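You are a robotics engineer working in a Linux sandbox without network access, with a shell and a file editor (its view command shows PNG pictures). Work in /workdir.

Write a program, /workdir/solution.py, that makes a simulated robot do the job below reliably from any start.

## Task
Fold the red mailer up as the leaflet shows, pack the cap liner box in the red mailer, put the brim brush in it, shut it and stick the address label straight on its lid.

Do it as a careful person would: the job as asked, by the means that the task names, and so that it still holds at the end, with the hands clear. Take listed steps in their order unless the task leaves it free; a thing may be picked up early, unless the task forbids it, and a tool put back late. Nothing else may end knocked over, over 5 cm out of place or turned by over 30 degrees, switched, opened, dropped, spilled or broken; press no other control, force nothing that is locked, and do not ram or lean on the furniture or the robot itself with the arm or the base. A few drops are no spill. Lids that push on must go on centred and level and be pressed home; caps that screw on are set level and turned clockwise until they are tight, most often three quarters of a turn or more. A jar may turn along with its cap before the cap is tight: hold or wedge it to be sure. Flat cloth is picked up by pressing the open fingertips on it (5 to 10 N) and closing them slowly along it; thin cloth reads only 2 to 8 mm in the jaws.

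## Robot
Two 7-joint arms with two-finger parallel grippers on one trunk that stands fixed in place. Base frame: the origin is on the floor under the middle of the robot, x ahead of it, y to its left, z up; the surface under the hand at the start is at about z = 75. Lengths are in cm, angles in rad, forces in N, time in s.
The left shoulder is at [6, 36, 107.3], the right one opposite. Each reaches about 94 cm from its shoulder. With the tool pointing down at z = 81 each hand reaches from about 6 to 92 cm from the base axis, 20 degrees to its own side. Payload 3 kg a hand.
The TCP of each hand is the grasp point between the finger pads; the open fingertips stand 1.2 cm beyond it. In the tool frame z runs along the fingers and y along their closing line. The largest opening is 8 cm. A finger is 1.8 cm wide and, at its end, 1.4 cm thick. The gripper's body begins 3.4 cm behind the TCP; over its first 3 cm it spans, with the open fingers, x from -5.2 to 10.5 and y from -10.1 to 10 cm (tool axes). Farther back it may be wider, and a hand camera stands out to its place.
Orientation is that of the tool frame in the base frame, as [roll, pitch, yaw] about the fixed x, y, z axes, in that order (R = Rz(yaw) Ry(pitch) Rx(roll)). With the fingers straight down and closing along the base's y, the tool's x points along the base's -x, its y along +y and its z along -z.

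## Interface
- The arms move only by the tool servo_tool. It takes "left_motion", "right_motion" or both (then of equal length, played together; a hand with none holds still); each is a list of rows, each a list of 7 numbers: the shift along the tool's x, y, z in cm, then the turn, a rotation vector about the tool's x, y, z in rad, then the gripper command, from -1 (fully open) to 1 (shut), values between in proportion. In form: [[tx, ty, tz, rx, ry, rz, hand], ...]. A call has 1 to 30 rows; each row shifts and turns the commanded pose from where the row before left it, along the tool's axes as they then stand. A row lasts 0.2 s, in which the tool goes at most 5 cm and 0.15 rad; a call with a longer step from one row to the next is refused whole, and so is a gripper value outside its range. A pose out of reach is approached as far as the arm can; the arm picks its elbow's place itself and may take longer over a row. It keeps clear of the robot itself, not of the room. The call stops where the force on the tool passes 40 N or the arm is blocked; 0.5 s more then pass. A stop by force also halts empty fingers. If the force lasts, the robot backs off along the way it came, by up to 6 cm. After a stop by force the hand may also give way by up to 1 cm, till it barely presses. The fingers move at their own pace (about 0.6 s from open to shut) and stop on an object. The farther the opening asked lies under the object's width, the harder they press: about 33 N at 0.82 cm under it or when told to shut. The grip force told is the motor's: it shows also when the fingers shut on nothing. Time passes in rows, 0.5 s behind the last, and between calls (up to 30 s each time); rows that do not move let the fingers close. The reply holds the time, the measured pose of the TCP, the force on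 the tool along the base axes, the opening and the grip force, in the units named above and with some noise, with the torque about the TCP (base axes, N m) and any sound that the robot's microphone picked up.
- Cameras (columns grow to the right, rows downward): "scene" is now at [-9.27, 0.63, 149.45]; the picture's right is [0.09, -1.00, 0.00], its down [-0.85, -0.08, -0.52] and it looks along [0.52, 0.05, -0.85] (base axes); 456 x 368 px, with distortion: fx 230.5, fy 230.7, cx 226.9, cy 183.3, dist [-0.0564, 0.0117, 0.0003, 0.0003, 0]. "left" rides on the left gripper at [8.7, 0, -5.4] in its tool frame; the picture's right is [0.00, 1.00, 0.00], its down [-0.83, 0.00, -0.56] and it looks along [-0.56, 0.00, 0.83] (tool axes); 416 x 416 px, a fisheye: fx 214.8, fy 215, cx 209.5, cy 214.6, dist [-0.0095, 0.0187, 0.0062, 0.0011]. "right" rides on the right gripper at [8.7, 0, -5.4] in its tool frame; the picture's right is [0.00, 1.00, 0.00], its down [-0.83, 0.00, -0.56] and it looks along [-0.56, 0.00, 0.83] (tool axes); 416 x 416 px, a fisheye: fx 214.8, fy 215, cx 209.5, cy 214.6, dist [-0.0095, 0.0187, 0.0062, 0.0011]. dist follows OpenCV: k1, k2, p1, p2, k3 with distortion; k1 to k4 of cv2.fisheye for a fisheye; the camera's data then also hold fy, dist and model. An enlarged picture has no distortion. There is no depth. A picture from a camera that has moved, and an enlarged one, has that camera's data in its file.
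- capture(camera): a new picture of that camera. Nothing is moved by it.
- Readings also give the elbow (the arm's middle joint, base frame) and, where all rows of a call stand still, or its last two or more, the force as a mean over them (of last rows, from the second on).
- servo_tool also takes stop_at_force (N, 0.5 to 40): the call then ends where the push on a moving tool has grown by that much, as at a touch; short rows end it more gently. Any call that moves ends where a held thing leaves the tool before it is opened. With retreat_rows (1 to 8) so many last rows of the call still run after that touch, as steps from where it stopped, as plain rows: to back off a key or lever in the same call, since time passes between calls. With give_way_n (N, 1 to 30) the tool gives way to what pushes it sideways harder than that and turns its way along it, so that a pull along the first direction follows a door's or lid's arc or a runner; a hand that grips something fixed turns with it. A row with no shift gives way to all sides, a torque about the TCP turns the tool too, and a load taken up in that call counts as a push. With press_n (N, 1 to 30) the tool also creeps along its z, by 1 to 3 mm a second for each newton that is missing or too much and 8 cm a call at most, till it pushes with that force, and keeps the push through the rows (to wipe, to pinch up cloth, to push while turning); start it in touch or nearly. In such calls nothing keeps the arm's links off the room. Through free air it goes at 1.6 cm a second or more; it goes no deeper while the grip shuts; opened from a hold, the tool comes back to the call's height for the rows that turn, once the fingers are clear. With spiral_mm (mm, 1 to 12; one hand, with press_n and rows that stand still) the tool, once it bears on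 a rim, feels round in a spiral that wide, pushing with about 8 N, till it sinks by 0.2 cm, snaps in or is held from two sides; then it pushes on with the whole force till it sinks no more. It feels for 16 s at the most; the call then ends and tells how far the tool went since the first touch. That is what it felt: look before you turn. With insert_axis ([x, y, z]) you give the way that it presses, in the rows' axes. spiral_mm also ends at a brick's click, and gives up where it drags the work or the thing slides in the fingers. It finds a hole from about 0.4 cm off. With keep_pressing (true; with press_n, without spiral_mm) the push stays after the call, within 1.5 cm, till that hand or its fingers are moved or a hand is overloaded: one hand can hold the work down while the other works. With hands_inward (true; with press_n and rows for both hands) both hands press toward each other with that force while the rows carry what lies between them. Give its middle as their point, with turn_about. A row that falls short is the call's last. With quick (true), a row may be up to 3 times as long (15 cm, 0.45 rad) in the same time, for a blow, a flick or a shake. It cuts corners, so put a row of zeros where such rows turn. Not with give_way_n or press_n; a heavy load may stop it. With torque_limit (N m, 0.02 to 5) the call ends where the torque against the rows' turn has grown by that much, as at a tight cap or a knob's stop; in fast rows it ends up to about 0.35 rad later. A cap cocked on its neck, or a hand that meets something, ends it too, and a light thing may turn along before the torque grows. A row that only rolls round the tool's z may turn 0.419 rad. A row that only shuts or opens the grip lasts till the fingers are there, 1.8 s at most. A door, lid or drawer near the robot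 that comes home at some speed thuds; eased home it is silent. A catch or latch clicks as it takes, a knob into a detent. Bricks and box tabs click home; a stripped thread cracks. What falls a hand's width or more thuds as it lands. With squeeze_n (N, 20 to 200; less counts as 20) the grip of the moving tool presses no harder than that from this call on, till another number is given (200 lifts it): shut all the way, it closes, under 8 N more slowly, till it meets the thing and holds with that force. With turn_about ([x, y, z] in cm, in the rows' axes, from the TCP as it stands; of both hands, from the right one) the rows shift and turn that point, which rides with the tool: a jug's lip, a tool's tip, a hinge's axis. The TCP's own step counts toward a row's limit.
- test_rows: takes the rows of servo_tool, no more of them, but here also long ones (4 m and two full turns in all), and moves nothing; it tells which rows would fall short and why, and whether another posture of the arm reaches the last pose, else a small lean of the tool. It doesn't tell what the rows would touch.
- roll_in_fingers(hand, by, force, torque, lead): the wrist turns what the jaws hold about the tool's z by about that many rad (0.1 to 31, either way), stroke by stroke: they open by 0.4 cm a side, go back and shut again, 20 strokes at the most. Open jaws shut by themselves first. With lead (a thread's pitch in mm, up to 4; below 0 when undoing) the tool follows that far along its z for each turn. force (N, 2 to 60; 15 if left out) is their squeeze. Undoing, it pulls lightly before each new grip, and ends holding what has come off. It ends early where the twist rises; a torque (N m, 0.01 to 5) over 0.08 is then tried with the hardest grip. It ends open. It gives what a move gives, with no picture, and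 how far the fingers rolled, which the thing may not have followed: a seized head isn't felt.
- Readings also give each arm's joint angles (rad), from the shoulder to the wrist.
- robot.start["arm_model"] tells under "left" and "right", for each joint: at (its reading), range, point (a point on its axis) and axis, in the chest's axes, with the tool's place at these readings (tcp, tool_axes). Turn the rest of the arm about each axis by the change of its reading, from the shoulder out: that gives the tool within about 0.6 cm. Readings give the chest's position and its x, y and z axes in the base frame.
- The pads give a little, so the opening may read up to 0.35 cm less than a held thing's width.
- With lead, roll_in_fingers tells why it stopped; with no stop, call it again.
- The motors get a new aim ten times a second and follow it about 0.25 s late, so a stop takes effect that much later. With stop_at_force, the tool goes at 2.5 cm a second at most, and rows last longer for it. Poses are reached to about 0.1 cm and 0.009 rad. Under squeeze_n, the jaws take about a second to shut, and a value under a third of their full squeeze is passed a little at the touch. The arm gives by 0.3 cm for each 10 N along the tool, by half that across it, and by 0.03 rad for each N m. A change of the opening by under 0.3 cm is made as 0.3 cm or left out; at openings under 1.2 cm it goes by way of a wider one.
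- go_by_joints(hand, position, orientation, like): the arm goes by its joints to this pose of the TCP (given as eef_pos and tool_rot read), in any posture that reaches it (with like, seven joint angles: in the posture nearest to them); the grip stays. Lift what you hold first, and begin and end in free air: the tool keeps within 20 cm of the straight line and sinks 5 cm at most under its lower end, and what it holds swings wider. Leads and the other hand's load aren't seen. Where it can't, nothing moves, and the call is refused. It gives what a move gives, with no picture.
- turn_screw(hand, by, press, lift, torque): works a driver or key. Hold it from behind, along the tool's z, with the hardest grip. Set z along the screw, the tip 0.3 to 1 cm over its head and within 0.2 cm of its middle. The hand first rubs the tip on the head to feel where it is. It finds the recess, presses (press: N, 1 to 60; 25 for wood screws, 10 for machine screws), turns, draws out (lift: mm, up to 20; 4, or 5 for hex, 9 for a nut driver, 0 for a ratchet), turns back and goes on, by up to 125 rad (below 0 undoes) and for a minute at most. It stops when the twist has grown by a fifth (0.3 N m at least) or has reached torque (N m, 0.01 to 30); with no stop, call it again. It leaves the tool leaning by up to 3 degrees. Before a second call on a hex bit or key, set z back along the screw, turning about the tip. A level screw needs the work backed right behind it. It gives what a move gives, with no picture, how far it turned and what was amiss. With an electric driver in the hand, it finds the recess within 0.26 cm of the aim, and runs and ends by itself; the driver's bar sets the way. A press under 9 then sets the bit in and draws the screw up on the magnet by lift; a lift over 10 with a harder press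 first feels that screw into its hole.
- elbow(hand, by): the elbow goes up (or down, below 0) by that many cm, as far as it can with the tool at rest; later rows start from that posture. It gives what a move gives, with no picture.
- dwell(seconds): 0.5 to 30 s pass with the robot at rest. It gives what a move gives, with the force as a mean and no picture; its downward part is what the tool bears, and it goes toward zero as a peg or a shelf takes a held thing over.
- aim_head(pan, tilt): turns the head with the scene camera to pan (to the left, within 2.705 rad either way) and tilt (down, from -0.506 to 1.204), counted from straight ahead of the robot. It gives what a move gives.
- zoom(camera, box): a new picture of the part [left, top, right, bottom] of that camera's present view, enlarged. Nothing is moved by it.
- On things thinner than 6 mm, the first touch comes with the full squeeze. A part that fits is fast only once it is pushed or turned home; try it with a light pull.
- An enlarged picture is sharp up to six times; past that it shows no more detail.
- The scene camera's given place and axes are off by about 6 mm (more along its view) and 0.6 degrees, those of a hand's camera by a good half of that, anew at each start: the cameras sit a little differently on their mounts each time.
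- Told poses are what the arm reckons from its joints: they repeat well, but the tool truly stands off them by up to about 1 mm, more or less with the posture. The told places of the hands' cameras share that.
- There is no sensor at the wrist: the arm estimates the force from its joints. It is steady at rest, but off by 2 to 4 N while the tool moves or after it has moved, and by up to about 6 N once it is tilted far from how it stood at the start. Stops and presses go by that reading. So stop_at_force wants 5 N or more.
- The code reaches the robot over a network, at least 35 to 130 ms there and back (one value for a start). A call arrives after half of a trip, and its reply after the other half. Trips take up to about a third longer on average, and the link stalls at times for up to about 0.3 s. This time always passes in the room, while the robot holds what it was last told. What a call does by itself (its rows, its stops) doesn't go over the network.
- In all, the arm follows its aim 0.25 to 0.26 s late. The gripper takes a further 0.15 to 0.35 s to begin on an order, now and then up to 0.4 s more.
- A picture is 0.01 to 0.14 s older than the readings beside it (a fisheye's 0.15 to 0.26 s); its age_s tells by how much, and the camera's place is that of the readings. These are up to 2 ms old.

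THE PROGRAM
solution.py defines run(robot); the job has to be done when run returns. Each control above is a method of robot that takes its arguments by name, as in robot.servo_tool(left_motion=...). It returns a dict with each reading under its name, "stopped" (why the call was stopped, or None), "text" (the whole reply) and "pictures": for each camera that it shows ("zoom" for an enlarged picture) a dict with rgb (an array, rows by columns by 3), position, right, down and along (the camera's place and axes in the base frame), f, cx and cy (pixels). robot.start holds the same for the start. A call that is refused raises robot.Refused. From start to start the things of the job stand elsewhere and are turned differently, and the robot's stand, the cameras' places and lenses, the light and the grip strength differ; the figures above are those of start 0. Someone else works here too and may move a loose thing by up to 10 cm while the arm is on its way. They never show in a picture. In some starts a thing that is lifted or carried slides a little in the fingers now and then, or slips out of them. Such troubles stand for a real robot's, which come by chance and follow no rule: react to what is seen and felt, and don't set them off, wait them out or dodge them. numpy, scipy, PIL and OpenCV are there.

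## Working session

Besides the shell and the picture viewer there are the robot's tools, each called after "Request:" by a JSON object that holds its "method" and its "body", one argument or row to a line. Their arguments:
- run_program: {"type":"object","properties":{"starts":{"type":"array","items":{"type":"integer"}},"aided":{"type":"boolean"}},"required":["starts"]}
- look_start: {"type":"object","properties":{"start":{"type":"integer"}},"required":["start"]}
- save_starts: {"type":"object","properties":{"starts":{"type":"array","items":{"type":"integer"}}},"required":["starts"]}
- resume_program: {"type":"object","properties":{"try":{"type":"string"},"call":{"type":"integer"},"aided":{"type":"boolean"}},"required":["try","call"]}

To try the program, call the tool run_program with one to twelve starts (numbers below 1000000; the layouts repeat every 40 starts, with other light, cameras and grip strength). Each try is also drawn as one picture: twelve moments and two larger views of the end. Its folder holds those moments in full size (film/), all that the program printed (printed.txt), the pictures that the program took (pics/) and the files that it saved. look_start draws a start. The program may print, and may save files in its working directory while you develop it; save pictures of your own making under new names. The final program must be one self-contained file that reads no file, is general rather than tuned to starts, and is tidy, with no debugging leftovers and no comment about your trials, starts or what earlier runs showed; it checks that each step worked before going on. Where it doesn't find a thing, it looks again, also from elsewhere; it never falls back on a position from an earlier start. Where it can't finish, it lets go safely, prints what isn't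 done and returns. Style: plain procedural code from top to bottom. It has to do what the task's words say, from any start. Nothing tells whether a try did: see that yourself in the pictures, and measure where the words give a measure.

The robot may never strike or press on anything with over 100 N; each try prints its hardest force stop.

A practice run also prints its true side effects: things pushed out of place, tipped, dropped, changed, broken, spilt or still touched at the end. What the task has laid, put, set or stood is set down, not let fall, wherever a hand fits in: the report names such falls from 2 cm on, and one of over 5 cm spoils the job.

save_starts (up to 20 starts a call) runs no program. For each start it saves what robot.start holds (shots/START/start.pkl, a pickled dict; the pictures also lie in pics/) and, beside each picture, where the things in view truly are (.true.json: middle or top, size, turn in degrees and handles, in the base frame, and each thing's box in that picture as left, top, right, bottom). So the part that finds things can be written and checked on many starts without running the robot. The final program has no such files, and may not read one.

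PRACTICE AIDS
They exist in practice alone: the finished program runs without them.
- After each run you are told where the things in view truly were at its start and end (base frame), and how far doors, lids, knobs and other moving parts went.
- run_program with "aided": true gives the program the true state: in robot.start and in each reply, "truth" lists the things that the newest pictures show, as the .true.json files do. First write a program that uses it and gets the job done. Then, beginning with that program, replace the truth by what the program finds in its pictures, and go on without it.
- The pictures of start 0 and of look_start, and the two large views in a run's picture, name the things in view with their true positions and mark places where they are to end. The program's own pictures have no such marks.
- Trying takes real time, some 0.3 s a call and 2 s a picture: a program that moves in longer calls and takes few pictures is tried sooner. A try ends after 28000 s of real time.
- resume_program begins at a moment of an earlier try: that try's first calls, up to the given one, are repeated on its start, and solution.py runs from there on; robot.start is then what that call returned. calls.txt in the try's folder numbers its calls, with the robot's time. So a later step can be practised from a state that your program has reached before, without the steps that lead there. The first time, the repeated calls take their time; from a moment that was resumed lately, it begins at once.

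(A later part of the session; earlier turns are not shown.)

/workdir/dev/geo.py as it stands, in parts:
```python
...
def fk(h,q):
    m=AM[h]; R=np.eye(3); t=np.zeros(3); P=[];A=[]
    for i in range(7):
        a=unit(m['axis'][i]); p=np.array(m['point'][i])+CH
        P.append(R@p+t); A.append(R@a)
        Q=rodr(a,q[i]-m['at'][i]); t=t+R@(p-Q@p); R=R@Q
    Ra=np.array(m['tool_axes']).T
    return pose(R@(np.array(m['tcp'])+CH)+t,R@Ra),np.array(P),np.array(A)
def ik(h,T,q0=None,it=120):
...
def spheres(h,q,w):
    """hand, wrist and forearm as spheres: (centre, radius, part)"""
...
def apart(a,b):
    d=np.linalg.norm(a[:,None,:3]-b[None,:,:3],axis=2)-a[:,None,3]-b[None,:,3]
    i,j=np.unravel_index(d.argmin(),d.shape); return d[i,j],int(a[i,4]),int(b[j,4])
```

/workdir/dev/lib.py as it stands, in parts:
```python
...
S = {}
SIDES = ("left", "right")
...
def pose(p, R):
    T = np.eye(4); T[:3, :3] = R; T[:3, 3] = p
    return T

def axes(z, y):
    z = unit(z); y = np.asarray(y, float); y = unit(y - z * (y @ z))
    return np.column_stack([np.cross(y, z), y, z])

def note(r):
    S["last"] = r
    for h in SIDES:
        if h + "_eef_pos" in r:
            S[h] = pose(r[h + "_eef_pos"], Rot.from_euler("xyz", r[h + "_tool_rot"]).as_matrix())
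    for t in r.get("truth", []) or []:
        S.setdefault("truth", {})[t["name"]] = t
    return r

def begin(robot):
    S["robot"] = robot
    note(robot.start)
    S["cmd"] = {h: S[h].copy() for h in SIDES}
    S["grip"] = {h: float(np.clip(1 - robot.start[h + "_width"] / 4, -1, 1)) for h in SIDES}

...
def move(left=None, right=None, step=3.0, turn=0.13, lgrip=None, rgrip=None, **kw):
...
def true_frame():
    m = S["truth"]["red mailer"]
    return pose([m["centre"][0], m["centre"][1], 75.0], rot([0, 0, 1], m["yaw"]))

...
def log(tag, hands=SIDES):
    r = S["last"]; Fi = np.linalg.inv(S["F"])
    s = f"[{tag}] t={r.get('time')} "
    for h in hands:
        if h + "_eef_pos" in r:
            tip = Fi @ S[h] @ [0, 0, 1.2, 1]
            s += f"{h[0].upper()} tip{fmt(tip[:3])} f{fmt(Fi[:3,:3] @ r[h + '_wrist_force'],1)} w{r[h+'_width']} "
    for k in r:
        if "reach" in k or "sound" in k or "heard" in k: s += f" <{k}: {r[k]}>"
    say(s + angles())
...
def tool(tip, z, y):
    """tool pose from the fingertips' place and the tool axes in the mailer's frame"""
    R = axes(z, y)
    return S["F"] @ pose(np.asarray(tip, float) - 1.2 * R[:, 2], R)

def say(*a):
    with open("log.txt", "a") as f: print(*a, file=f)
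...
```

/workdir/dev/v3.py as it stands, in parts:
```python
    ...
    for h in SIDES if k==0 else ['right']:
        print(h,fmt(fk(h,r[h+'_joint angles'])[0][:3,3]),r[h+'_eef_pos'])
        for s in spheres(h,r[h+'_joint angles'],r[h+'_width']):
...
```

Request:
{"method": "run_program", "body": {
  "starts": [12],
  "aided": true
}}

```text
start 12: the program ran to its end; ended at 11 s after 8 calls; force stops 0; side effects: parcel is still touched; picture: runs/016_start12/film.png
truly, at the start (base frame, cm): red mailer middle [54.5, 14.4, 75.1], turned -91.0 degrees; cap liner box middle [55.7, -20.3, 76.6], turned -74.0 degrees; red mailer inside top [54.9, 14.4, 75.3], turned -91.0 degrees; brim brush middle [48.5, -22.3, 76.7], turned -74.0 degrees; address label middle [66.3, -17.4, 83.3], turned -74.0 degrees; label feeder middle [70.2, -16.3, 79.5], turned -74.0 degrees; parcel board middle [61.0, -18.8, 75.4], turned -74.0 degrees; red mailer left front ear middle [46.9, 24.7, 75.1], turned to -0.0 degrees (shut 90.0, open 0.0); red mailer front wall middle [46.6, 14.6, 75.1], turned to 0.0 degrees (shut 90.0, open 0.0); cap brush middle [70.9, -42.8, 76.6], turned -62.0 degrees; red mailer left outer wall middle [54.8, 25.8, 75.1], turned to -0.0 degrees (shut 90.0, open 0.0); red mailer left wall top middle [54.8, 29.2, 75.1], turned to -0.0 degrees (shut 90.0, open 0.0); red mailer left inner wall middle [54.9, 32.5, 75.1], turned to -0.0 degrees (shut 90.0, open 0.0); red mailer left back ear middle [62.5, 24.4, 75.1], turned to 0.0 degrees (shut 90.0, open 0.0); red mailer right front ear middle [46.5, 4.4, 75.1], turned to -0.0 degrees (shut 90.0, open 0.0); red mailer back wall middle [62.5, 14.2, 75.1], turned to -0.0 degrees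 (shut 90.0, open 0.0)
truly, at the end (base frame, cm): red mailer middle [54.8, 14.5, 75.1], turned -92.0 degrees; cap liner box middle [55.7, -20.3, 76.6], turned -74.0 degrees; red mailer inside top [55.2, 14.5, 75.3], turned -92.0 degrees; brim brush middle [48.5, -22.3, 76.7], turned -74.0 degrees; address label middle [66.3, -17.4, 83.3], turned -74.0 degrees; red mailer front wall middle [46.9, 14.7, 75.2], turned to 1.0 degrees (shut 90.0, open 0.0); red mailer right outer wall middle [54.4, 3.1, 75.2], turned to 0.0 degrees (shut 90.0, open 0.0); red mailer right wall top middle [54.3, -0.3, 75.2], turned to -0.0 degrees (shut 90.0, open 0.0); red mailer right back ear middle [62.3, 4.1, 75.2], turned to 0.0 degrees (shut 90.0, open 0.0); red mailer right front ear middle [46.7, 4.6, 75.2], turned to 0.0 degrees (shut 90.0, open 0.0); red mailer left front ear middle [47.3, 24.8, 75.2], turned to 0.0 degrees (shut 90.0, open 0.0); red mailer back wall middle [62.7, 14.2, 75.1], turned to 0.0 degrees (shut 90.0, open 0.0); red mailer right inner wall middle [54.2, -3.6, 75.2], turned to -0.0 degrees (shut 90.0, open 0.0); red mailer left outer wall middle [55.1, 25.9, 75.2], turned to 0.0 degrees (shut 90.0, open 0.0); red mailer right lid wing middle [70.2, 4.6, 75.2], turned to 0.0 degrees (shut 90.0, open 0.0); red mailer left wall top middle [55.2, 29.3, 75.2], turned to 0.0 degrees (shut 90.0, open 0.0)
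truly, parts that move: red mailer left front ear turns from 90 (shut) to 0 (open) degrees: -0 at the start, -0 to -0 on the way, 0 at the end; red mailer front wall turns from 90 (shut) to 0 (open) degrees: 0 at the start, 0 to 1 on the way, 1 at the end; red mailer left outer wall turns from 90 (shut) to 0 (open) degrees: -0 at the start, -0 to -0 on the way, 0 at the end; red mailer left wall top turns from 90 (shut) to 0 (open) degrees: -0 at the start, -0 to -0 on the way, 0 at the end; red mailer left inner wall turns from 90 (shut) to 0 (open) degrees: -0 at the start, -0 to -0 on the way, -0 at the end; red mailer left back ear turns from 90 (shut) to 0 (open) degrees: 0 at the start, 0 to 0 on the way, 0 at the end; red mailer right front ear turns from 90 (shut) to 0 (open) degrees: -0 at the start, -0 to -0 on the way, 0 at the end; red mailer back wall turns from 90 (shut) to 0 (open) degrees: -0 at the start, -0 to -0 on the way, 0 at the end
```

```bash
cd /workdir; ./last
```

```text
/workdir/runs/016_start12
[low] t=4.2 L tip[-2.41, -10.04, 1.26] f[0.4, 0.7, 0.6] w4.0 R tip[5.89, 0.04, 1.26] f[1.7, 0.0, -1.7] w6.0 @[54.5, 14.4, 75.1] -91.0 t0 
[hold] t=5.0 L tip[-2.34, -9.56, 0.4] f[1.0, 0.1, 0.7] w4.0 R tip[5.85, 0.06, 0.58] f[4.9, -4.1, 20.0] w5.98 @[54.6, 14.5, 75.1] -91.0 t0 
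[y-10.7] t=6.1 L tip[-2.32, -8.81, 0.37] f[0.3, -3.2, 4.2] w4.07 R tip[5.83, 0.11, 0.58] f[3.9, -2.4, 18.1] w5.98 @[54.6, 14.5, 75.1] -91.0 t0 
[arc] t=7.3 L tip[-2.39, -8.48, 2.09] f[1.0, 0.7, 0.9] w4.0 R tip[5.83, 0.11, 0.58] f[4.6, -2.4, 18.3] w5.98 @[54.7, 14.5, 75.1] -91.0 t0 
[y-10.5] t=9.3 L tip[-2.39, -8.67, 0.37] f[-0.3, -4.9, 6.2] w4.09 R tip[5.85, 0.16, 0.59] f[4.3, -1.1, 18.1] w5.98 @[54.7, 14.5, 75.1] -92.0 t0 
[arc] t=10.5 L tip[-2.27, -8.29, 2.1] f[0.1, -0.3, 0.3] w4.0 R tip[5.83, 0.19, 0.59] f[3.4, -1.2, 17.5] w5.98 @[54.8, 14.5, 75.1] -92.0 t0 F=1
03:37:33
```

```bash
cd /workdir/dev; cat > e3.py <<'E'
def ang(n): return S['truth']['red mailer '+n]['now']
def pad(p,d,tilt,w):
    d=np.array(d,float); z=np.array([0,0,-1])*np.cos(np.radians(tilt))+d*np.sin(np.radians(tilt))
    y=axes(z,d)[:,1]
    return tool(np.array(p)+y*w/2,z,d)
def run(robot):
    begin(robot)
    S['F']=true_frame()
    R=lambda z: tool([4.5,0,z],[-0.35,0,-1],[0,-1,0])
    O=lambda y,z: tool([-2.4,y-5.4,z],[0.,0.0,-1],[0,1,0])
    t0=time.time()
    move(left=[O(-12,8),O(-12,1)], right=[R(8),R(1.2)],lgrip=8,rgrip=7); log('low')
    move(left=O(-11.5,0.0),right=R(-0.55)); log('hold')
    y=-10.45
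    for k in range(2):
        way=[O(y+6.0-6.0*np.cos(a)+0.6*a,6.0*np.sin(a)) for a in np.radians(np.arange(4,21,4))]
        move(left=[O(-11.5,0),O(y,0.0),O(y,0)]); log(f'y{y}')
        move(left=way); log('arc')
        move(left=O(-12,2)); log('rel')
        if ang('front wall')>6: break
        y+=0.2
    else: return
    S['F']=true_frame()
    # ramp: narrow side of the shut fingers, leaning back by 30 degrees
    def N(y,z,t=30):
        zz=np.array([0,np.sin(np.radians(t)),-np.cos(np.radians(t))]); up=np.array([0,zz[2]*-1,zz[1]])
        return tool(np.array([-5,y,z])-0.9*up,zz,[1,0,0])
    move(left=[O(-14,6),N(-14,4)],lgrip=0); log('N')
    move(left=[N(-12,0.9),N(-10.8,0.9),N(-10.3,1.3),N(-9.8,2.6)],step=0.7); log('ramp')
    move(left=N(-12,2.5),step=2); log('rel',['left'])
    move(left=[N(-12,0.9),N(-10,0.9),N(-9,2.6),N(-8,4)],step=1); log('ramp')
    move(left=N(-12,3.5),step=2); log('rel',['left'])
    for y,z in ((-5.05,5),(-3,4.5),(-1.5,3.6)):
        move(left=[N(-9,2.5),N(-6,4.5),N(y,z)],step=1.5); log(f'to{y}')
        move(left=[N(-6,5),N(-10,4)],step=2); log('rel',['left'])
    note(robot.dwell(seconds=5)); log('dwell',['left'])
    say(time.time()-t0)
E
cat > dry.py <<'E'
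"""kinematic dry run: reach and clearance only"""
import sys,os,json,glob,importlib.util
from geo import *
import lib
class Dry:
    class Refused(Exception): pass
    def __init__(s,n,fake=None):
        s.start=pickle.load(open(f'/workdir/shots/{n}/start.pkl','rb')); d={}
        for f in glob.glob(f'/workdir/shots/{n}/pics/*.true.json'):
            for t in json.load(open(f))['things']: d[t['name']]=t
        for t in d.values():
            if 'now' in t: t['now']=30
        s.truth=list(d.values()); s.start['truth']=s.truth
        s.q={h:np.array(s.start[h+'_joint angles']) for h in SIDES}; s.T={h:fk(h,s.q[h])[0] for h in SIDES}; s.w={h:8 for h in SIDES}; s.t=0; s.n=0
    def reply(s):
        r={'stopped':None,'time':round(s.t,1),'text':'','truth':s.truth}
        for h in SIDES:
            r[h+'_eef_pos']=s.T[h][:3,3].tolist(); r[h+'_tool_rot']=Rot.from_matrix(s.T[h][:3,:3]).as_euler('xyz').tolist(); r[h+'_wrist_force']=[0,0,0]; r[h+'_width']=s.w[h]
        return r
    def servo_tool(s,left_motion=None,right_motion=None,**kw):
        M={'left':left_motion,'right':right_motion}; s.n+=1; worst=(99,); lo=(99,); miss=(0,); 
        for i in range(len(left_motion or right_motion)):
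            for h,m in M.items():
                if m:
                    r=m[i]; s.T[h]=s.T[h]@pose(r[:3],Rot.from_rotvec(r[3:6]).as_matrix()); s.w[h]=(1-r[6])*4
                    s.q[h],e=ik(h,s.T[h],s.q[h]); miss=max(miss,(round(e[0]+e[1]*20,2),h,i))
            sp={h:spheres(h,s.q[h],s.w[h]) for h in SIDES}
            worst=min(worst,apart(sp['left'],sp['right'])+(i,)); s.t+=0.2
            for h in SIDES:
                b=sp[h][sp[h][:,4]>0]; k=(b[:,2]-b[:,3]).argmin(); lo=min(lo,(round(b[k,2]-b[k,3]-75,1),h,int(b[k,4]),i))
        s.t+=0.6
        print(f'call {s.n}: apart {worst[0]:.1f}{worst[1:]} low {lo}', 'MISS '+str(miss) if miss[0]>0.1 else '')
        return s.reply()
    def dwell(s,seconds): s.t+=seconds; return s.reply()
    def go_by_joints(s,hand,position,orientation,like=None):
        s.T[hand]=pose(position,Rot.from_euler('xyz',orientation).as_matrix()); s.q[hand],e=ik(hand,s.T[hand],like if like else s.q[hand],400); print('jump',e); return s.reply()
if __name__=='__main__':
    sp=importlib.util.spec_from_file_location('sol','/workdir/solution.py'); m=importlib.util.module_from_spec(sp); sp.loader.exec_module(m)
    m.say=lambda *a: None; m.shot=lambda *a,**k: None
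    m.log=lambda tag,*a: print('   --',tag)
    m.run(Dry(int(sys.argv[1])))
E
./mk e3.py; python3 dry.py 12 | grep call
```

```text
call 1: apart 2.9(4, 5, 18) low (np.float64(3.2), 'right', 2, 18) 
call 2: apart 2.7(4, 5, 0) low (np.float64(1.5), 'right', 2, 0) 
call 3: apart 2.3(4, 5, 1) low (np.float64(1.5), 'right', 2, 0) 
call 4: apart 2.3(4, 5, 4) low (np.float64(1.5), 'right', 2, 0) 
call 5: apart 3.0(4, 5, 0) low (np.float64(1.5), 'right', 2, 0) 
call 6: apart 1.7(1, 5, 7) low (np.float64(1.5), 'right', 2, 0) 
call 7: apart 2.0(1, 1, 10) low (np.float64(1.5), 'right', 2, 0) 
call 8: apart 2.6(3, 5, 0) low (np.float64(1.5), 'right', 2, 0) 
call 9: apart 0.7(1, 1, 7) low (np.float64(1.5), 'right', 2, 0) 
call 10: apart 1.8(1, 1, 0) low (np.float64(1.5), 'right', 2, 0) 
call 11: apart -0.3(1, 1, 6) low (np.float64(1.5), 'right', 2, 0) 
call 12: apart 0.0(1, 1, 0) low (np.float64(1.5), 'right', 2, 0) 
call 13: apart -0.7(1, 1, 5) low (np.float64(1.5), 'right', 2, 0) 
call 14: apart -0.6(1, 1, 0) low (np.float64(1.5), 'right', 2, 0) 
call 15: apart -1.0(1, 1, 8) low (np.float64(1.5), 'right', 2, 0) 
call 16: apart -0.8(1, 1, 0) low (np.float64(1.5), 'right', 2, 0) 
```

```bash
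cd /workdir/dev; sed -i 's/tool(\[4.5,0,z\]/tool([6,0,z]/; s/np.array(\[-5,y,z\])/np.array([-6.5,y,z])/' e3.py; ./mk e3.py; python3 dry.py 12 | grep call | cut -c1-30 | tr '\n' ' '
```

```text
call 1: apart 3.9(4, 5, 17) lo call 2: apart 3.7(4, 5, 0) low call 3: apart 3.3(4, 5, 1) low call 4: apart 3.3(4, 5, 4) low call 5: apart 4.0(4, 5, 0) low call 6: apart 3.1(1, 5, 6) low call 7: apart 3.9(1, 1, 10) lo call 8: apart 4.7(1, 1, 0) low call 9: apart 3.0(1, 1, 7) low call 10: apart 3.7(1, 1, 0) lo call 11: apart 2.3(1, 1, 6) lo call 12: apart 2.5(1, 1, 0) lo call 13: apart 2.1(1, 1, 5) lo call 14: apart 2.2(1, 1, 0) lo call 15: apart 1.9(1, 1, 8) lo call 16: apart 2.0(1, 1, 0) lo 
```

Request:
{"method": "run_program", "body": {
  "starts": [12],
  "aided": true
}}

```text
start 12: the program ran to its end; ended at 12 s after 8 calls; force stops 0; side effects: parcel is still touched; picture: runs/017_start12/film.png
truly, at the start (base frame, cm): red mailer middle [54.5, 14.4, 75.1], turned -91.0 degrees; cap liner box middle [55.7, -20.3, 76.6], turned -74.0 degrees; red mailer inside top [54.9, 14.4, 75.3], turned -91.0 degrees; brim brush middle [48.5, -22.3, 76.7], turned -74.0 degrees; address label middle [66.3, -17.4, 83.3], turned -74.0 degrees; label feeder middle [70.2, -16.3, 79.5], turned -74.0 degrees; parcel board middle [61.0, -18.8, 75.4], turned -74.0 degrees; red mailer left front ear middle [46.9, 24.7, 75.1], turned to -0.0 degrees (shut 90.0, open 0.0); red mailer front wall middle [46.6, 14.6, 75.1], turned to 0.0 degrees (shut 90.0, open 0.0); cap brush middle [70.9, -42.8, 76.6], turned -62.0 degrees; red mailer left outer wall middle [54.8, 25.8, 75.1], turned to -0.0 degrees (shut 90.0, open 0.0); red mailer left wall top middle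 [54.8, 29.2, 75.1], turned to -0.0 degrees (shut 90.0, open 0.0); red mailer left inner wall middle [54.9, 32.5, 75.1], turned to -0.0 degrees (shut 90.0, open 0.0); red mailer left back ear middle [62.5, 24.4, 75.1], turned to 0.0 degrees (shut 90.0, open 0.0); red mailer right front ear middle [46.5, 4.4, 75.1], turned to -0.0 degrees (shut 90.0, open 0.0); red mailer back wall middle [62.5, 14.2, 75.1], turned to -0.0 degrees (shut 90.0, open 0.0)
truly, at the end (base frame, cm): red mailer middle [55.0, 14.4, 75.1], turned -93.0 degrees; cap liner box middle [55.7, -20.3, 76.6], turned -74.0 degrees; red mailer inside top [55.4, 14.4, 75.3], turned -93.0 degrees; brim brush middle [48.5, -22.3, 76.7], turned -74.0 degrees; address label middle [66.3, -17.4, 83.3], turned -74.0 degrees; red mailer right outer wall middle [54.5, 3.0, 75.2], turned to 0.0 degrees (shut 90.0, open 0.0); red mailer right wall top middle [54.3, -0.4, 75.2], turned to -0.0 degrees (shut 90.0, open 0.0); red mailer right front ear middle [46.8, 4.7, 75.3], turned to 0.0 degrees (shut 90.0, open 0.0); red mailer right back ear middle [62.3, 3.9, 75.2], turned to 0.0 degrees (shut 90.0, open 0.0); red mailer front wall middle [47.1, 14.8, 75.3], turned to 3.1 degrees (shut 90.0, open 0.0); red mailer back wall middle [63.0, 14.0, 75.2], turned to 0.0 degrees (shut 90.0, open 0.0); red mailer right inner wall middle [54.2, -3.7, 75.2], turned to -0.0 degrees (shut 90.0, open 0.0); red mailer left front ear middle [47.7, 24.9, 75.3], turned to 0.0 degrees (shut 90.0, open 0.0); red mailer right lid wing middle [70.3, 4.2, 75.2], turned to 0.0 degrees (shut 90.0, open 0.0); red mailer lid middle [70.8, 13.6, 75.2], turned to 0.0 degrees (shut 90.0, open 0.0); red mailer left outer wall middle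 [55.6, 25.8, 75.2], turned to 0.1 degrees (shut 90.0, open 0.0)
truly, parts that move: red mailer left front ear turns from 90 (shut) to 0 (open) degrees: -0 at the start, -0 to -0 on the way, 0 at the end; red mailer front wall turns from 90 (shut) to 0 (open) degrees: 0 at the start, 0 to 19.2 on the way, 3.1 at the end; red mailer left outer wall turns from 90 (shut) to 0 (open) degrees: -0 at the start, -0 to 0.1 on the way, 0.1 at the end; red mailer left wall top turns from 90 (shut) to 0 (open) degrees: -0 at the start, -0 to -0 on the way, -0 at the end; red mailer left inner wall turns from 90 (shut) to 0 (open) degrees: -0 at the start, -0 to -0 on the way, -0 at the end; red mailer left back ear turns from 90 (shut) to 0 (open) degrees: 0 at the start, 0 to 0 on the way, 0 at the end; red mailer right front ear turns from 90 (shut) to 0 (open) degrees: -0 at the start, -0 to -0 on the way, 0 at the end; red mailer back wall turns from 90 (shut) to 0 (open) degrees: -0 at the start, -0 to -0 on the way, 0 at the end
```

```bash
cd /workdir; ./last
```

```text
/workdir/runs/017_start12
[low] t=4.2 L tip[-2.38, -17.44, 1.08] f[0.3, 0.1, 0.7] w8.0 R tip[5.88, 0.02, 1.28] f[1.7, 0.0, -1.9] w6.99 @[54.5, 14.4, 75.1] -91.0 t0 
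[hold] t=5.0 L tip[-2.45, -16.93, 0.09] f[1.4, -0.2, 0.5] w8.0 R tip[5.84, 0.07, 0.59] f[5.1, -3.8, 22.6] w6.99 @[54.6, 14.5, 75.1] -91.0 t0 
[y-10.45] t=6.2 L tip[-2.44, -16.08, 0.11] f[0.7, -6.2, 3.2] w7.89 R tip[5.84, 0.16, 0.56] f[5.0, -1.5, 20.4] w6.99 @[54.7, 14.4, 75.1] -92.0 t0 
[arc] t=7.8 L tip[-2.52, -15.64, 1.95] f[-1.8, -6.4, -1.8] w7.87 R tip[5.83, 0.26, 0.57] f[4.7, 0.2, 19.8] w6.99 @[54.9, 14.4, 75.1] -92.0 t0 F=17
[rel] t=8.6 L tip[-2.4, -17.42, 2.08] f[0.4, 1.5, 0.4] w8.0 R tip[5.83, 0.26, 0.57] f[4.3, 0.1, 20.1] w6.99 @[54.9, 14.4, 75.1] -92.0 t0 F=1
[y-10.25] t=9.8 L tip[-2.43, -15.93, 0.04] f[-0.3, -8.3, 1.9] w7.82 R tip[5.83, 0.26, 0.57] f[4.1, 0.1, 20.1] w6.99 @[54.9, 14.5, 75.1] -92.0 t0 F=1
[arc] t=11.3 L tip[-2.51, -15.37, 1.98] f[-1.1, -4.6, -1.7] w7.87 R tip[5.81, 0.34, 0.58] f[2.6, 2.6, 18.9] w6.95 @[55.0, 14.4, 75.1] -93.0 t0 F=19
[rel] t=12.3 L tip[-2.43, -17.36, 2.08] f[0.8, 0.3, 0.2] w8.0 R tip[5.81, 0.34, 0.58] f[2.7, 2.1, 19.7] w6.95 @[55.0, 14.4, 75.1] -93.0 t0 F=3
03:39:39
```

```bash
cd /workdir/dev; cat > e3.py <<'E'
def ang(n): return S['truth']['red mailer '+n]['now']
def run(robot):
    begin(robot)
    S['F']=true_frame()
    R=lambda z: tool([6,0,z],[-0.35,0,-1],[0,-1,0])
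    O=lambda y,z: tool([-2.4,y-5.4,z],[0.,0.0,-1],[0,1,0])
    t0=time.time()
    move(left=[O(-12,8),O(-12,1)], right=[R(8),R(1.2)],lgrip=8,rgrip=7)
    move(left=O(-11.5,0.0),right=R(-0.55))
    y=-10.45
    way=[O(y+6.0-6.0*np.cos(a)+0.3*min(a,0.5),6.0*np.sin(a)) for a in np.radians(np.arange(5,51,5))]
    move(left=[O(-11.5,0),O(y,0.0),O(y,0)]+way[:6]); log('arc')
    move(left=way[6:8]); log('arc')
    move(left=way[8:]); log('arc')
    move(left=O(-11,4.5),step=0.5); log('rel')
    S['F']=true_frame()
    def N(y,z,t=30):
        zz=np.array([0,np.sin(np.radians(t)),-np.cos(np.radians(t))]); up=np.array([0,zz[2]*-1,zz[1]])
        return tool(np.array([-6.5,y,z])-0.9*up,zz,[1,0,0])
    if ang('front wall')<7: return
    move(left=[O(-14,6),N(-14,4)],lgrip=0); log('N')
    move(left=[N(-12,0.9),N(-10.8,0.9),N(-10.3,1.3),N(-9.5,2.6),N(-8,4)],step=0.7); log('ramp')
    move(left=N(-12,3.5),step=0.7); log('rel',['left'])
    for y,z in ((-5.05,5),(-3,4.5),(-1.5,3.6),(-0.3,2.6)):
        move(left=[N(-9,2.5),N(-6,4.5),N(y,z)],step=1.5); log(f'to{y}')
        move(left=[N(-6,5),N(-11,4)],step=0.8); log('rel',['left'])
    note(robot.dwell(seconds=5)); log('dwell',['left'])
    say(time.time()-t0)
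E
./mk e3.py
```

```text
(no output)
```

Request:
{"method": "run_program", "body": {
  "starts": [12],
  "aided": true
}}

```text
start 12: the program ran to its end; ended at 12 s after 6 calls; force stops 1, the hardest at 40 N; side effects: parcel is still touched; parcel front is still touched; picture: runs/018_start12/film.png
truly, at the start (base frame, cm): red mailer middle [54.5, 14.4, 75.1], turned -91.0 degrees; cap liner box middle [55.7, -20.3, 76.6], turned -74.0 degrees; red mailer inside top [54.9, 14.4, 75.3], turned -91.0 degrees; brim brush middle [48.5, -22.3, 76.7], turned -74.0 degrees; address label middle [66.3, -17.4, 83.3], turned -74.0 degrees; label feeder middle [70.2, -16.3, 79.5], turned -74.0 degrees; parcel board middle [61.0, -18.8, 75.4], turned -74.0 degrees; red mailer left front ear middle [46.9, 24.7, 75.1], turned to -0.0 degrees (shut 90.0, open 0.0); red mailer front wall middle [46.6, 14.6, 75.1], turned to 0.0 degrees (shut 90.0, open 0.0); cap brush middle [70.9, -42.8, 76.6], turned -62.0 degrees; red mailer left outer wall middle [54.8, 25.8, 75.1], turned to -0.0 degrees (shut 90.0, open 0.0); red mailer left wall top middle [54.8, 29.2, 75.1], turned to -0.0 degrees (shut 90.0, open 0.0); red mailer left inner wall middle [54.9, 32.5, 75.1], turned to -0.0 degrees (shut 90.0, open 0.0); red mailer left back ear middle [62.5, 24.4, 75.1], turned to 0.0 degrees (shut 90.0, open 0.0); red mailer right front ear middle [46.5, 4.4, 75.1], turned to -0.0 degrees (shut 90.0, open 0.0); red mailer back wall middle [62.5, 14.2, 75.1], turned to -0.0 degrees (shut 90.0, open 0.0)
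truly, at the end (base frame, cm): red mailer middle [55.1, 14.2, 75.1], turned -93.0 degrees; cap liner box middle [55.7, -20.3, 76.6], turned -74.0 degrees; red mailer inside top [55.5, 14.2, 75.3], turned -93.0 degrees; brim brush middle [48.5, -22.3, 76.7], turned -74.0 degrees; address label middle [66.3, -17.4, 83.3], turned -74.0 degrees; red mailer right outer wall middle [54.5, 2.9, 75.2], turned to 0.0 degrees (shut 90.0, open 0.0); red mailer right front ear middle [46.8, 4.5, 75.2], turned to 0.0 degrees (shut 90.0, open 0.0); red mailer right wall top middle [54.3, -0.5, 75.2], turned to 0.0 degrees (shut 90.0, open 0.0); red mailer right back ear middle [62.3, 3.7, 75.2], turned to 0.0 degrees (shut 90.0, open 0.0); red mailer front wall middle [47.2, 14.6, 75.2], turned to 0.9 degrees (shut 90.0, open 0.0); red mailer back wall middle [63.0, 13.8, 75.1], turned to -0.0 degrees (shut 90.0, open 0.0); red mailer right inner wall middle [54.1, -3.8, 75.2], turned to 0.0 degrees (shut 90.0, open 0.0); red mailer left front ear middle [47.8, 24.8, 75.2], turned to 0.0 degrees (shut 90.0, open 0.0); red mailer right lid wing middle [70.3, 4.0, 75.2], turned to 0.0 degrees (shut 90.0, open 0.0); red mailer lid middle [70.8, 13.4, 75.2], turned to 0.0 degrees (shut 90.0, open 0.0); red mailer left outer wall middle [55.7, 25.6, 75.2], turned to 0.0 degrees (shut 90.0, open 0.0)
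truly, parts that move: red mailer left front ear turns from 90 (shut) to 0 (open) degrees: -0 at the start, -0 to -0 on the way, 0 at the end; red mailer front wall turns from 90 (shut) to 0 (open) degrees: 0 at the start, 0 to 0.9 on the way, 0.9 at the end; red mailer left outer wall turns from 90 (shut) to 0 (open) degrees: -0 at the start, -0 to -0 on the way, 0 at the end; red mailer left wall top turns from 90 (shut) to 0 (open) degrees: -0 at the start, -0 to -0 on the way, -0 at the end; red mailer left inner wall turns from 90 (shut) to 0 (open) degrees: -0 at the start, -0 to -0 on the way, -0 at the end; red mailer left back ear turns from 90 (shut) to 0 (open) degrees: 0 at the start, 0 to 0 on the way, 0 at the end; red mailer right front ear turns from 90 (shut) to 0 (open) degrees: -0 at the start, -0 to -0 on the way, 0 at the end; red mailer back wall turns from 90 (shut) to 0 (open) degrees: -0 at the start, -0 to -0 on the way, -0 at the end
```

```bash
cd /workdir; ./last
```

```text
/workdir/runs/018_start12
  stopped: stopped in row 1 (right hand): the force on the tool passed its limit at 40 N (the readings are from after the stop); the commanded pose is now the measured one
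[arc] t=7.5 L tip[-2.38, -14.93, 2.98] f[1.1, 0.1, 0.6] w8.0 R tip[5.86, 0.04, 0.62] f[1.2, 0.4, 0.7] w7.02 @[55.1, 14.2, 75.1] -93.0 t0 F=1
[arc] t=8.5 L tip[-2.41, -14.29, 3.82] f[0.8, 0.3, -0.3] w8.0 R tip[5.86, 0.04, 0.62] f[1.2, -0.1, 1.2] w6.99 @[55.1, 14.2, 75.1] -93.0 t0 F=1
[arc] t=9.5 L tip[-2.32, -13.62, 4.6] f[0.8, -0.3, 0.2] w8.0 R tip[5.86, 0.05, 0.62] f[1.3, 0.1, 1.0] w7.02 @[55.1, 14.2, 75.1] -93.0 t0 F=1
[rel] t=11.3 L tip[-2.37, -16.35, 4.45] f[-0.2, 1.6, 0.3] w8.0 R tip[5.86, 0.05, 0.62] f[1.4, 0.1, 1.1] w7.02 @[55.1, 14.2, 75.1] -93.0 t0 F=1
03:41:12
```

```bash
cd /workdir; ls; ls dev; cat dev/lib.py; cat dev/e3.py; cat mk last
```

```text
__pycache__
dev
last
m.png
pics
runs
shots
shots.jpg
solution.py
start0
dry.py
e1.py
e2.py
e3.py
e4.py
geo.py
lay0.png
lay1.png
lib.py
mk
ortho.png
v1.py
v2.py
v3.py
import time
import cv2
import numpy as np
from scipy.spatial.transform import Rotation as Rot
from PIL import Image

S = {}
SIDES = ("left", "right")

def unit(v):
    v = np.asarray(v, float)
    return v / np.linalg.norm(v)

def rot(axis, deg):
    return Rot.from_rotvec(unit(axis) * np.radians(deg)).as_matrix()

def pose(p, R):
    T = np.eye(4); T[:3, :3] = R; T[:3, 3] = p
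    return T

def axes(z, y):
    z = unit(z); y = np.asarray(y, float); y = unit(y - z * (y @ z))
    return np.column_stack([np.cross(y, z), y, z])

def note(r):
    S["last"] = r
    for h in SIDES:
        if h + "_eef_pos" in r:
            S[h] = pose(r[h + "_eef_pos"], Rot.from_euler("xyz", r[h + "_tool_rot"]).as_matrix())
    for t in r.get("truth", []) or []:
        S.setdefault("truth", {})[t["name"]] = t
    return r

def begin(robot):
    S["robot"] = robot
    note(robot.start)
    S["cmd"] = {h: S[h].copy() for h in SIDES}
    S["grip"] = {h: float(np.clip(1 - robot.start[h + "_width"] / 4, -1, 1)) for h in SIDES}

def between(A, B, s):
    w = Rot.from_matrix(A[:3, :3].T @ B[:3, :3]).as_rotvec()
    return pose(A[:3, 3] + s * (B[:3, 3] - A[:3, 3]), A[:3, :3] @ Rot.from_rotvec(w * s).as_matrix())

def gap(A, B):
    return np.linalg.norm(A[:3, 3] - B[:3, 3]), Rot.from_matrix(A[:3, :3].T @ B[:3, :3]).magnitude()

def row(A, B, g):
    D = np.linalg.inv(A) @ B
    return [*map(float, D[:3, 3]), *map(float, Rot.from_matrix(D[:3, :3]).as_rotvec()), float(g)]

def move(left=None, right=None, step=3.0, turn=0.13, lgrip=None, rgrip=None, **kw):
    ways = {h: ([w] if isinstance(w, np.ndarray) and w.ndim == 2 else list(w)) for h, w in (("left", left), ("right", right)) if w is not None}
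    for h, g in (("left", lgrip), ("right", rgrip)):
        if g is not None:
            S["grip"][h] = 1 - g / 4
            ways.setdefault(h, [S['cmd'][h]])
    n = max(len(w) for w in ways.values())
    at = {h: S['cmd'][h] for h in ways}
    track = {h: [] for h in ways}
    for i in range(n):
        to = {h: w[min(i, len(w) - 1)] for h, w in ways.items()}
        k = max(max(int(np.ceil(max(gap(at[h], to[h])[0] / step, gap(at[h], to[h])[1] / turn) - 1e-6)) for h in ways), 1)
        for h in ways:
            track[h] += [between(at[h], to[h], (j + 1) / k) for j in range(k)]
        at = to
    total = len(next(iter(track.values())))
    for i in range(0, total, 30):
        args = {}
        for h in ways:
            seq = [S['cmd'][h]] + track[h][i:i + 30]
            S['cmd'][h] = seq[-1]
            args[h + "_motion"] = [row(a, b, S["grip"][h]) for a, b in zip(seq, seq[1:])]
        r = note(S["robot"].servo_tool(**args, **kw))
        for h in ways:
            odd = [k for k in r if k.startswith(h + " hand")]
            for k in odd: say("  !!", k, r[k])
            if r["stopped"] or odd or "press_n" in kw or "give_way_n" in kw:
                S["cmd"][h] = S[h].copy()
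        if r["stopped"]:
            say("  stopped:", r["stopped"])
            break
    return r

def jump(h, T, like=None):
    kw = {} if like is None else {"like": list(map(float, like))}
    r = note(S["robot"].go_by_joints(hand=h, position=T[:3, 3].tolist(), orientation=Rot.from_matrix(T[:3, :3]).as_euler("xyz").tolist(), **kw))
    S["cmd"][h] = T.copy()
    return r

def snap(cam, box=None):
    if box is None:
        return note(S["robot"].capture(camera=cam))["pictures"][cam]
    return note(S["robot"].zoom(camera=cam, box=[int(b) for b in box]))["pictures"]["zoom"]

def project(pic, P):
    P = np.asarray(P, float) - np.asarray(pic["position"])
    x, y, z = P @ np.asarray(pic["right"]), P @ np.asarray(pic["down"]), P @ np.asarray(pic["along"])
    if pic.get("model") == "fisheye":
        r = np.hypot(x, y) + 1e-9
        t = np.arctan2(r, z); k = pic["dist"]
        d = t * (1 + k[0] * t**2 + k[1] * t**4 + k[2] * t**6 + k[3] * t**8)
        u, v = d * x / r, d * y / r
    else:
        z = np.maximum(z, 1e-3)
        u, v = x / z, y / z
        if "dist" in pic:
            k1, k2, p1, p2, k3 = pic["dist"]
            q = np.minimum(u * u + v * v, 4)
            s = 1 + k1 * q + k2 * q * q + k3 * q**3
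            u, v = u * s + 2 * p1 * u * v + p2 * (q + 2 * u * u), v * s + p1 * (q + 2 * v * v) + 2 * p2 * u * v
    return np.stack([pic["f"] * u + pic["cx"], pic.get("fy", pic["f"]) * v + pic["cy"]], -1)

def flat(pic, F, x0, x1, y0, y1, res, z=0.0):
    X, Y = np.meshgrid(np.arange(x0, x1, res), np.arange(y1, y0, -res))
    P = np.stack([X, Y, np.full_like(X, z)], -1) @ F[:3, :3].T + F[:3, 3]
    uv = project(pic, P).astype(np.float32)
    return cv2.remap(np.ascontiguousarray(pic["rgb"]), uv[..., 0], uv[..., 1], cv2.INTER_LINEAR)

def zoom_at(cam, pic, P, half):
    u, v = project(pic, P)
    H, W = pic["rgb"].shape[:2]
    u = np.clip(u, half, W - half); v = np.clip(v, half, H - half)
    return snap(cam, [u - half, v - half, u + half, v + half])

def true_frame():
    m = S["truth"]["red mailer"]
    return pose([m["centre"][0], m["centre"][1], 75.0], rot([0, 0, 1], m["yaw"]))

DOWN = axes([0, 0, -1], [0, 1, 0])
def save(name, im):
    Image.fromarray(np.ascontiguousarray(im)).save(name)
def fmt(v, n=2):
    return np.round(np.asarray(v, float), n).tolist()

SHORT = {"front wall":"F","back wall":"B","lid":"lid","tuck flap":"tuck","left lid wing":"Lw","right lid wing":"Rw",
 "left front ear":"LFe","right front ear":"RFe","left back ear":"LBe","right back ear":"RBe","left outer wall":"Lo","left wall top":"Lt",
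 "left inner wall":"Li","right outer wall":"Ro","right wall top":"Rt","right inner wall":"Ri"}
def angles():
    t = {x["name"]: x for x in S["last"].get("truth", []) or []}
    s = " ".join(f"{v}={t['red mailer '+k]['now']:.0f}" for k, v in SHORT.items() if "red mailer " + k in t and abs(t['red mailer '+k]['now'])>=0.5)
    m = t.get("red mailer")
    return (f"@{m['centre']} {m['yaw']} t{m.get('tilt')} " if m else "") + s
def log(tag, hands=SIDES):
    r = S["last"]; Fi = np.linalg.inv(S["F"])
    s = f"[{tag}] t={r.get('time')} "
    for h in hands:
        if h + "_eef_pos" in r:
            tip = Fi @ S[h] @ [0, 0, 1.2, 1]
            s += f"{h[0].upper()} tip{fmt(tip[:3])} f{fmt(Fi[:3,:3] @ r[h + '_wrist_force'],1)} w{r[h+'_width']} "
    for k in r:
        if "reach" in k or "sound" in k or "heard" in k: s += f" <{k}: {r[k]}>"
    say(s + angles())
FILM = []
def shot(tag, P=(0, 3, 3), half=32, cam="scene"):
    if cam == "scene" and "scenepic" in S: pic = S["scenepic"]
    else:
        pic = snap(cam)
        if cam == "scene": S["scenepic"] = pic
    z = zoom_at(cam, pic, (S["F"] @ [*P, 1])[:3], half) if half else pic
    im = cv2.resize(np.ascontiguousarray(z["rgb"]), (456, 373))
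    im = np.clip(im * (110 / np.median(im)), 0, 255).astype(np.uint8)
    cv2.putText(im, tag, (4, 16), 0, 0.55, (255, 255, 0), 1, cv2.LINE_AA)
    FILM.append(im)
    say(f"   shot {tag}: {angles()}")
    n = min(4, len(FILM)); ims = FILM + [np.zeros_like(im)] * (-len(FILM) % n)
    save("shots.jpg", np.vstack([np.hstack(ims[i:i + n]) for i in range(0, len(ims), n)]))
def tool(tip, z, y):
    """tool pose from the fingertips' place and the tool axes in the mailer's frame"""
    R = axes(z, y)
    return S["F"] @ pose(np.asarray(tip, float) - 1.2 * R[:, 2], R)

def say(*a):
    with open("log.txt", "a") as f: print(*a, file=f)
def hold(h, n=8):
    r = move(**{h: [S["cmd"][h]] * 6}, press_n=n, keep_pressing=True)
    return r
def C(h): return S["cmd"][h]
def low(R):
    """how far the shut fingers' lowest corner lies below the middle of their tips (R: tool axes, z up)"""
    return 0.75 * abs(R[2, 0]) + 1.35 * abs(R[2, 1])
def ang(n): return S['truth']['red mailer '+n]['now']
def run(robot):
    begin(robot)
    S['F']=true_frame()
    R=lambda z: tool([6,0,z],[-0.35,0,-1],[0,-1,0])
    O=lambda y,z: tool([-2.4,y-5.4,z],[0.,0.0,-1],[0,1,0])
    t0=time.time()
    move(left=[O(-12,8),O(-12,1)], right=[R(8),R(1.2)],lgrip=8,rgrip=7)
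    move(left=O(-11.5,0.0),right=R(-0.55))
    y=-10.45
    way=[O(y+6.0-6.0*np.cos(a)+0.3*min(a,0.5),6.0*np.sin(a)) for a in np.radians(np.arange(5,51,5))]
    move(left=[O(-11.5,0),O(y,0.0),O(y,0)]+way[:6]); log('arc')
    move(left=way[6:8]); log('arc')
    move(left=way[8:]); log('arc')
    move(left=O(-11,4.5),step=0.5); log('rel')
    S['F']=true_frame()
    def N(y,z,t=30):
        zz=np.array([0,np.sin(np.radians(t)),-np.cos(np.radians(t))]); up=np.array([0,zz[2]*-1,zz[1]])
        return tool(np.array([-6.5,y,z])-0.9*up,zz,[1,0,0])
    if ang('front wall')<7: return
    move(left=[O(-14,6),N(-14,4)],lgrip=0); log('N')
    move(left=[N(-12,0.9),N(-10.8,0.9),N(-10.3,1.3),N(-9.5,2.6),N(-8,4)],step=0.7); log('ramp')
    move(left=N(-12,3.5),step=0.7); log('rel',['left'])
    for y,z in ((-5.05,5),(-3,4.5),(-1.5,3.6),(-0.3,2.6)):
        move(left=[N(-9,2.5),N(-6,4.5),N(y,z)],step=1.5); log(f'to{y}')
        move(left=[N(-6,5),N(-11,4)],step=0.8); log('rel',['left'])
    note(robot.dwell(seconds=5)); log('dwell',['left'])
    say(time.time()-t0)
#!/bin/bash
d=$(ls -d /workdir/runs/* | tail -${1:-1} | head -1); echo $d; cat $d/log.txt; cp $d/shots.jpg /workdir/shots.jpg 2>/dev/null; date +%Tcat: mk: No such file or directory
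```

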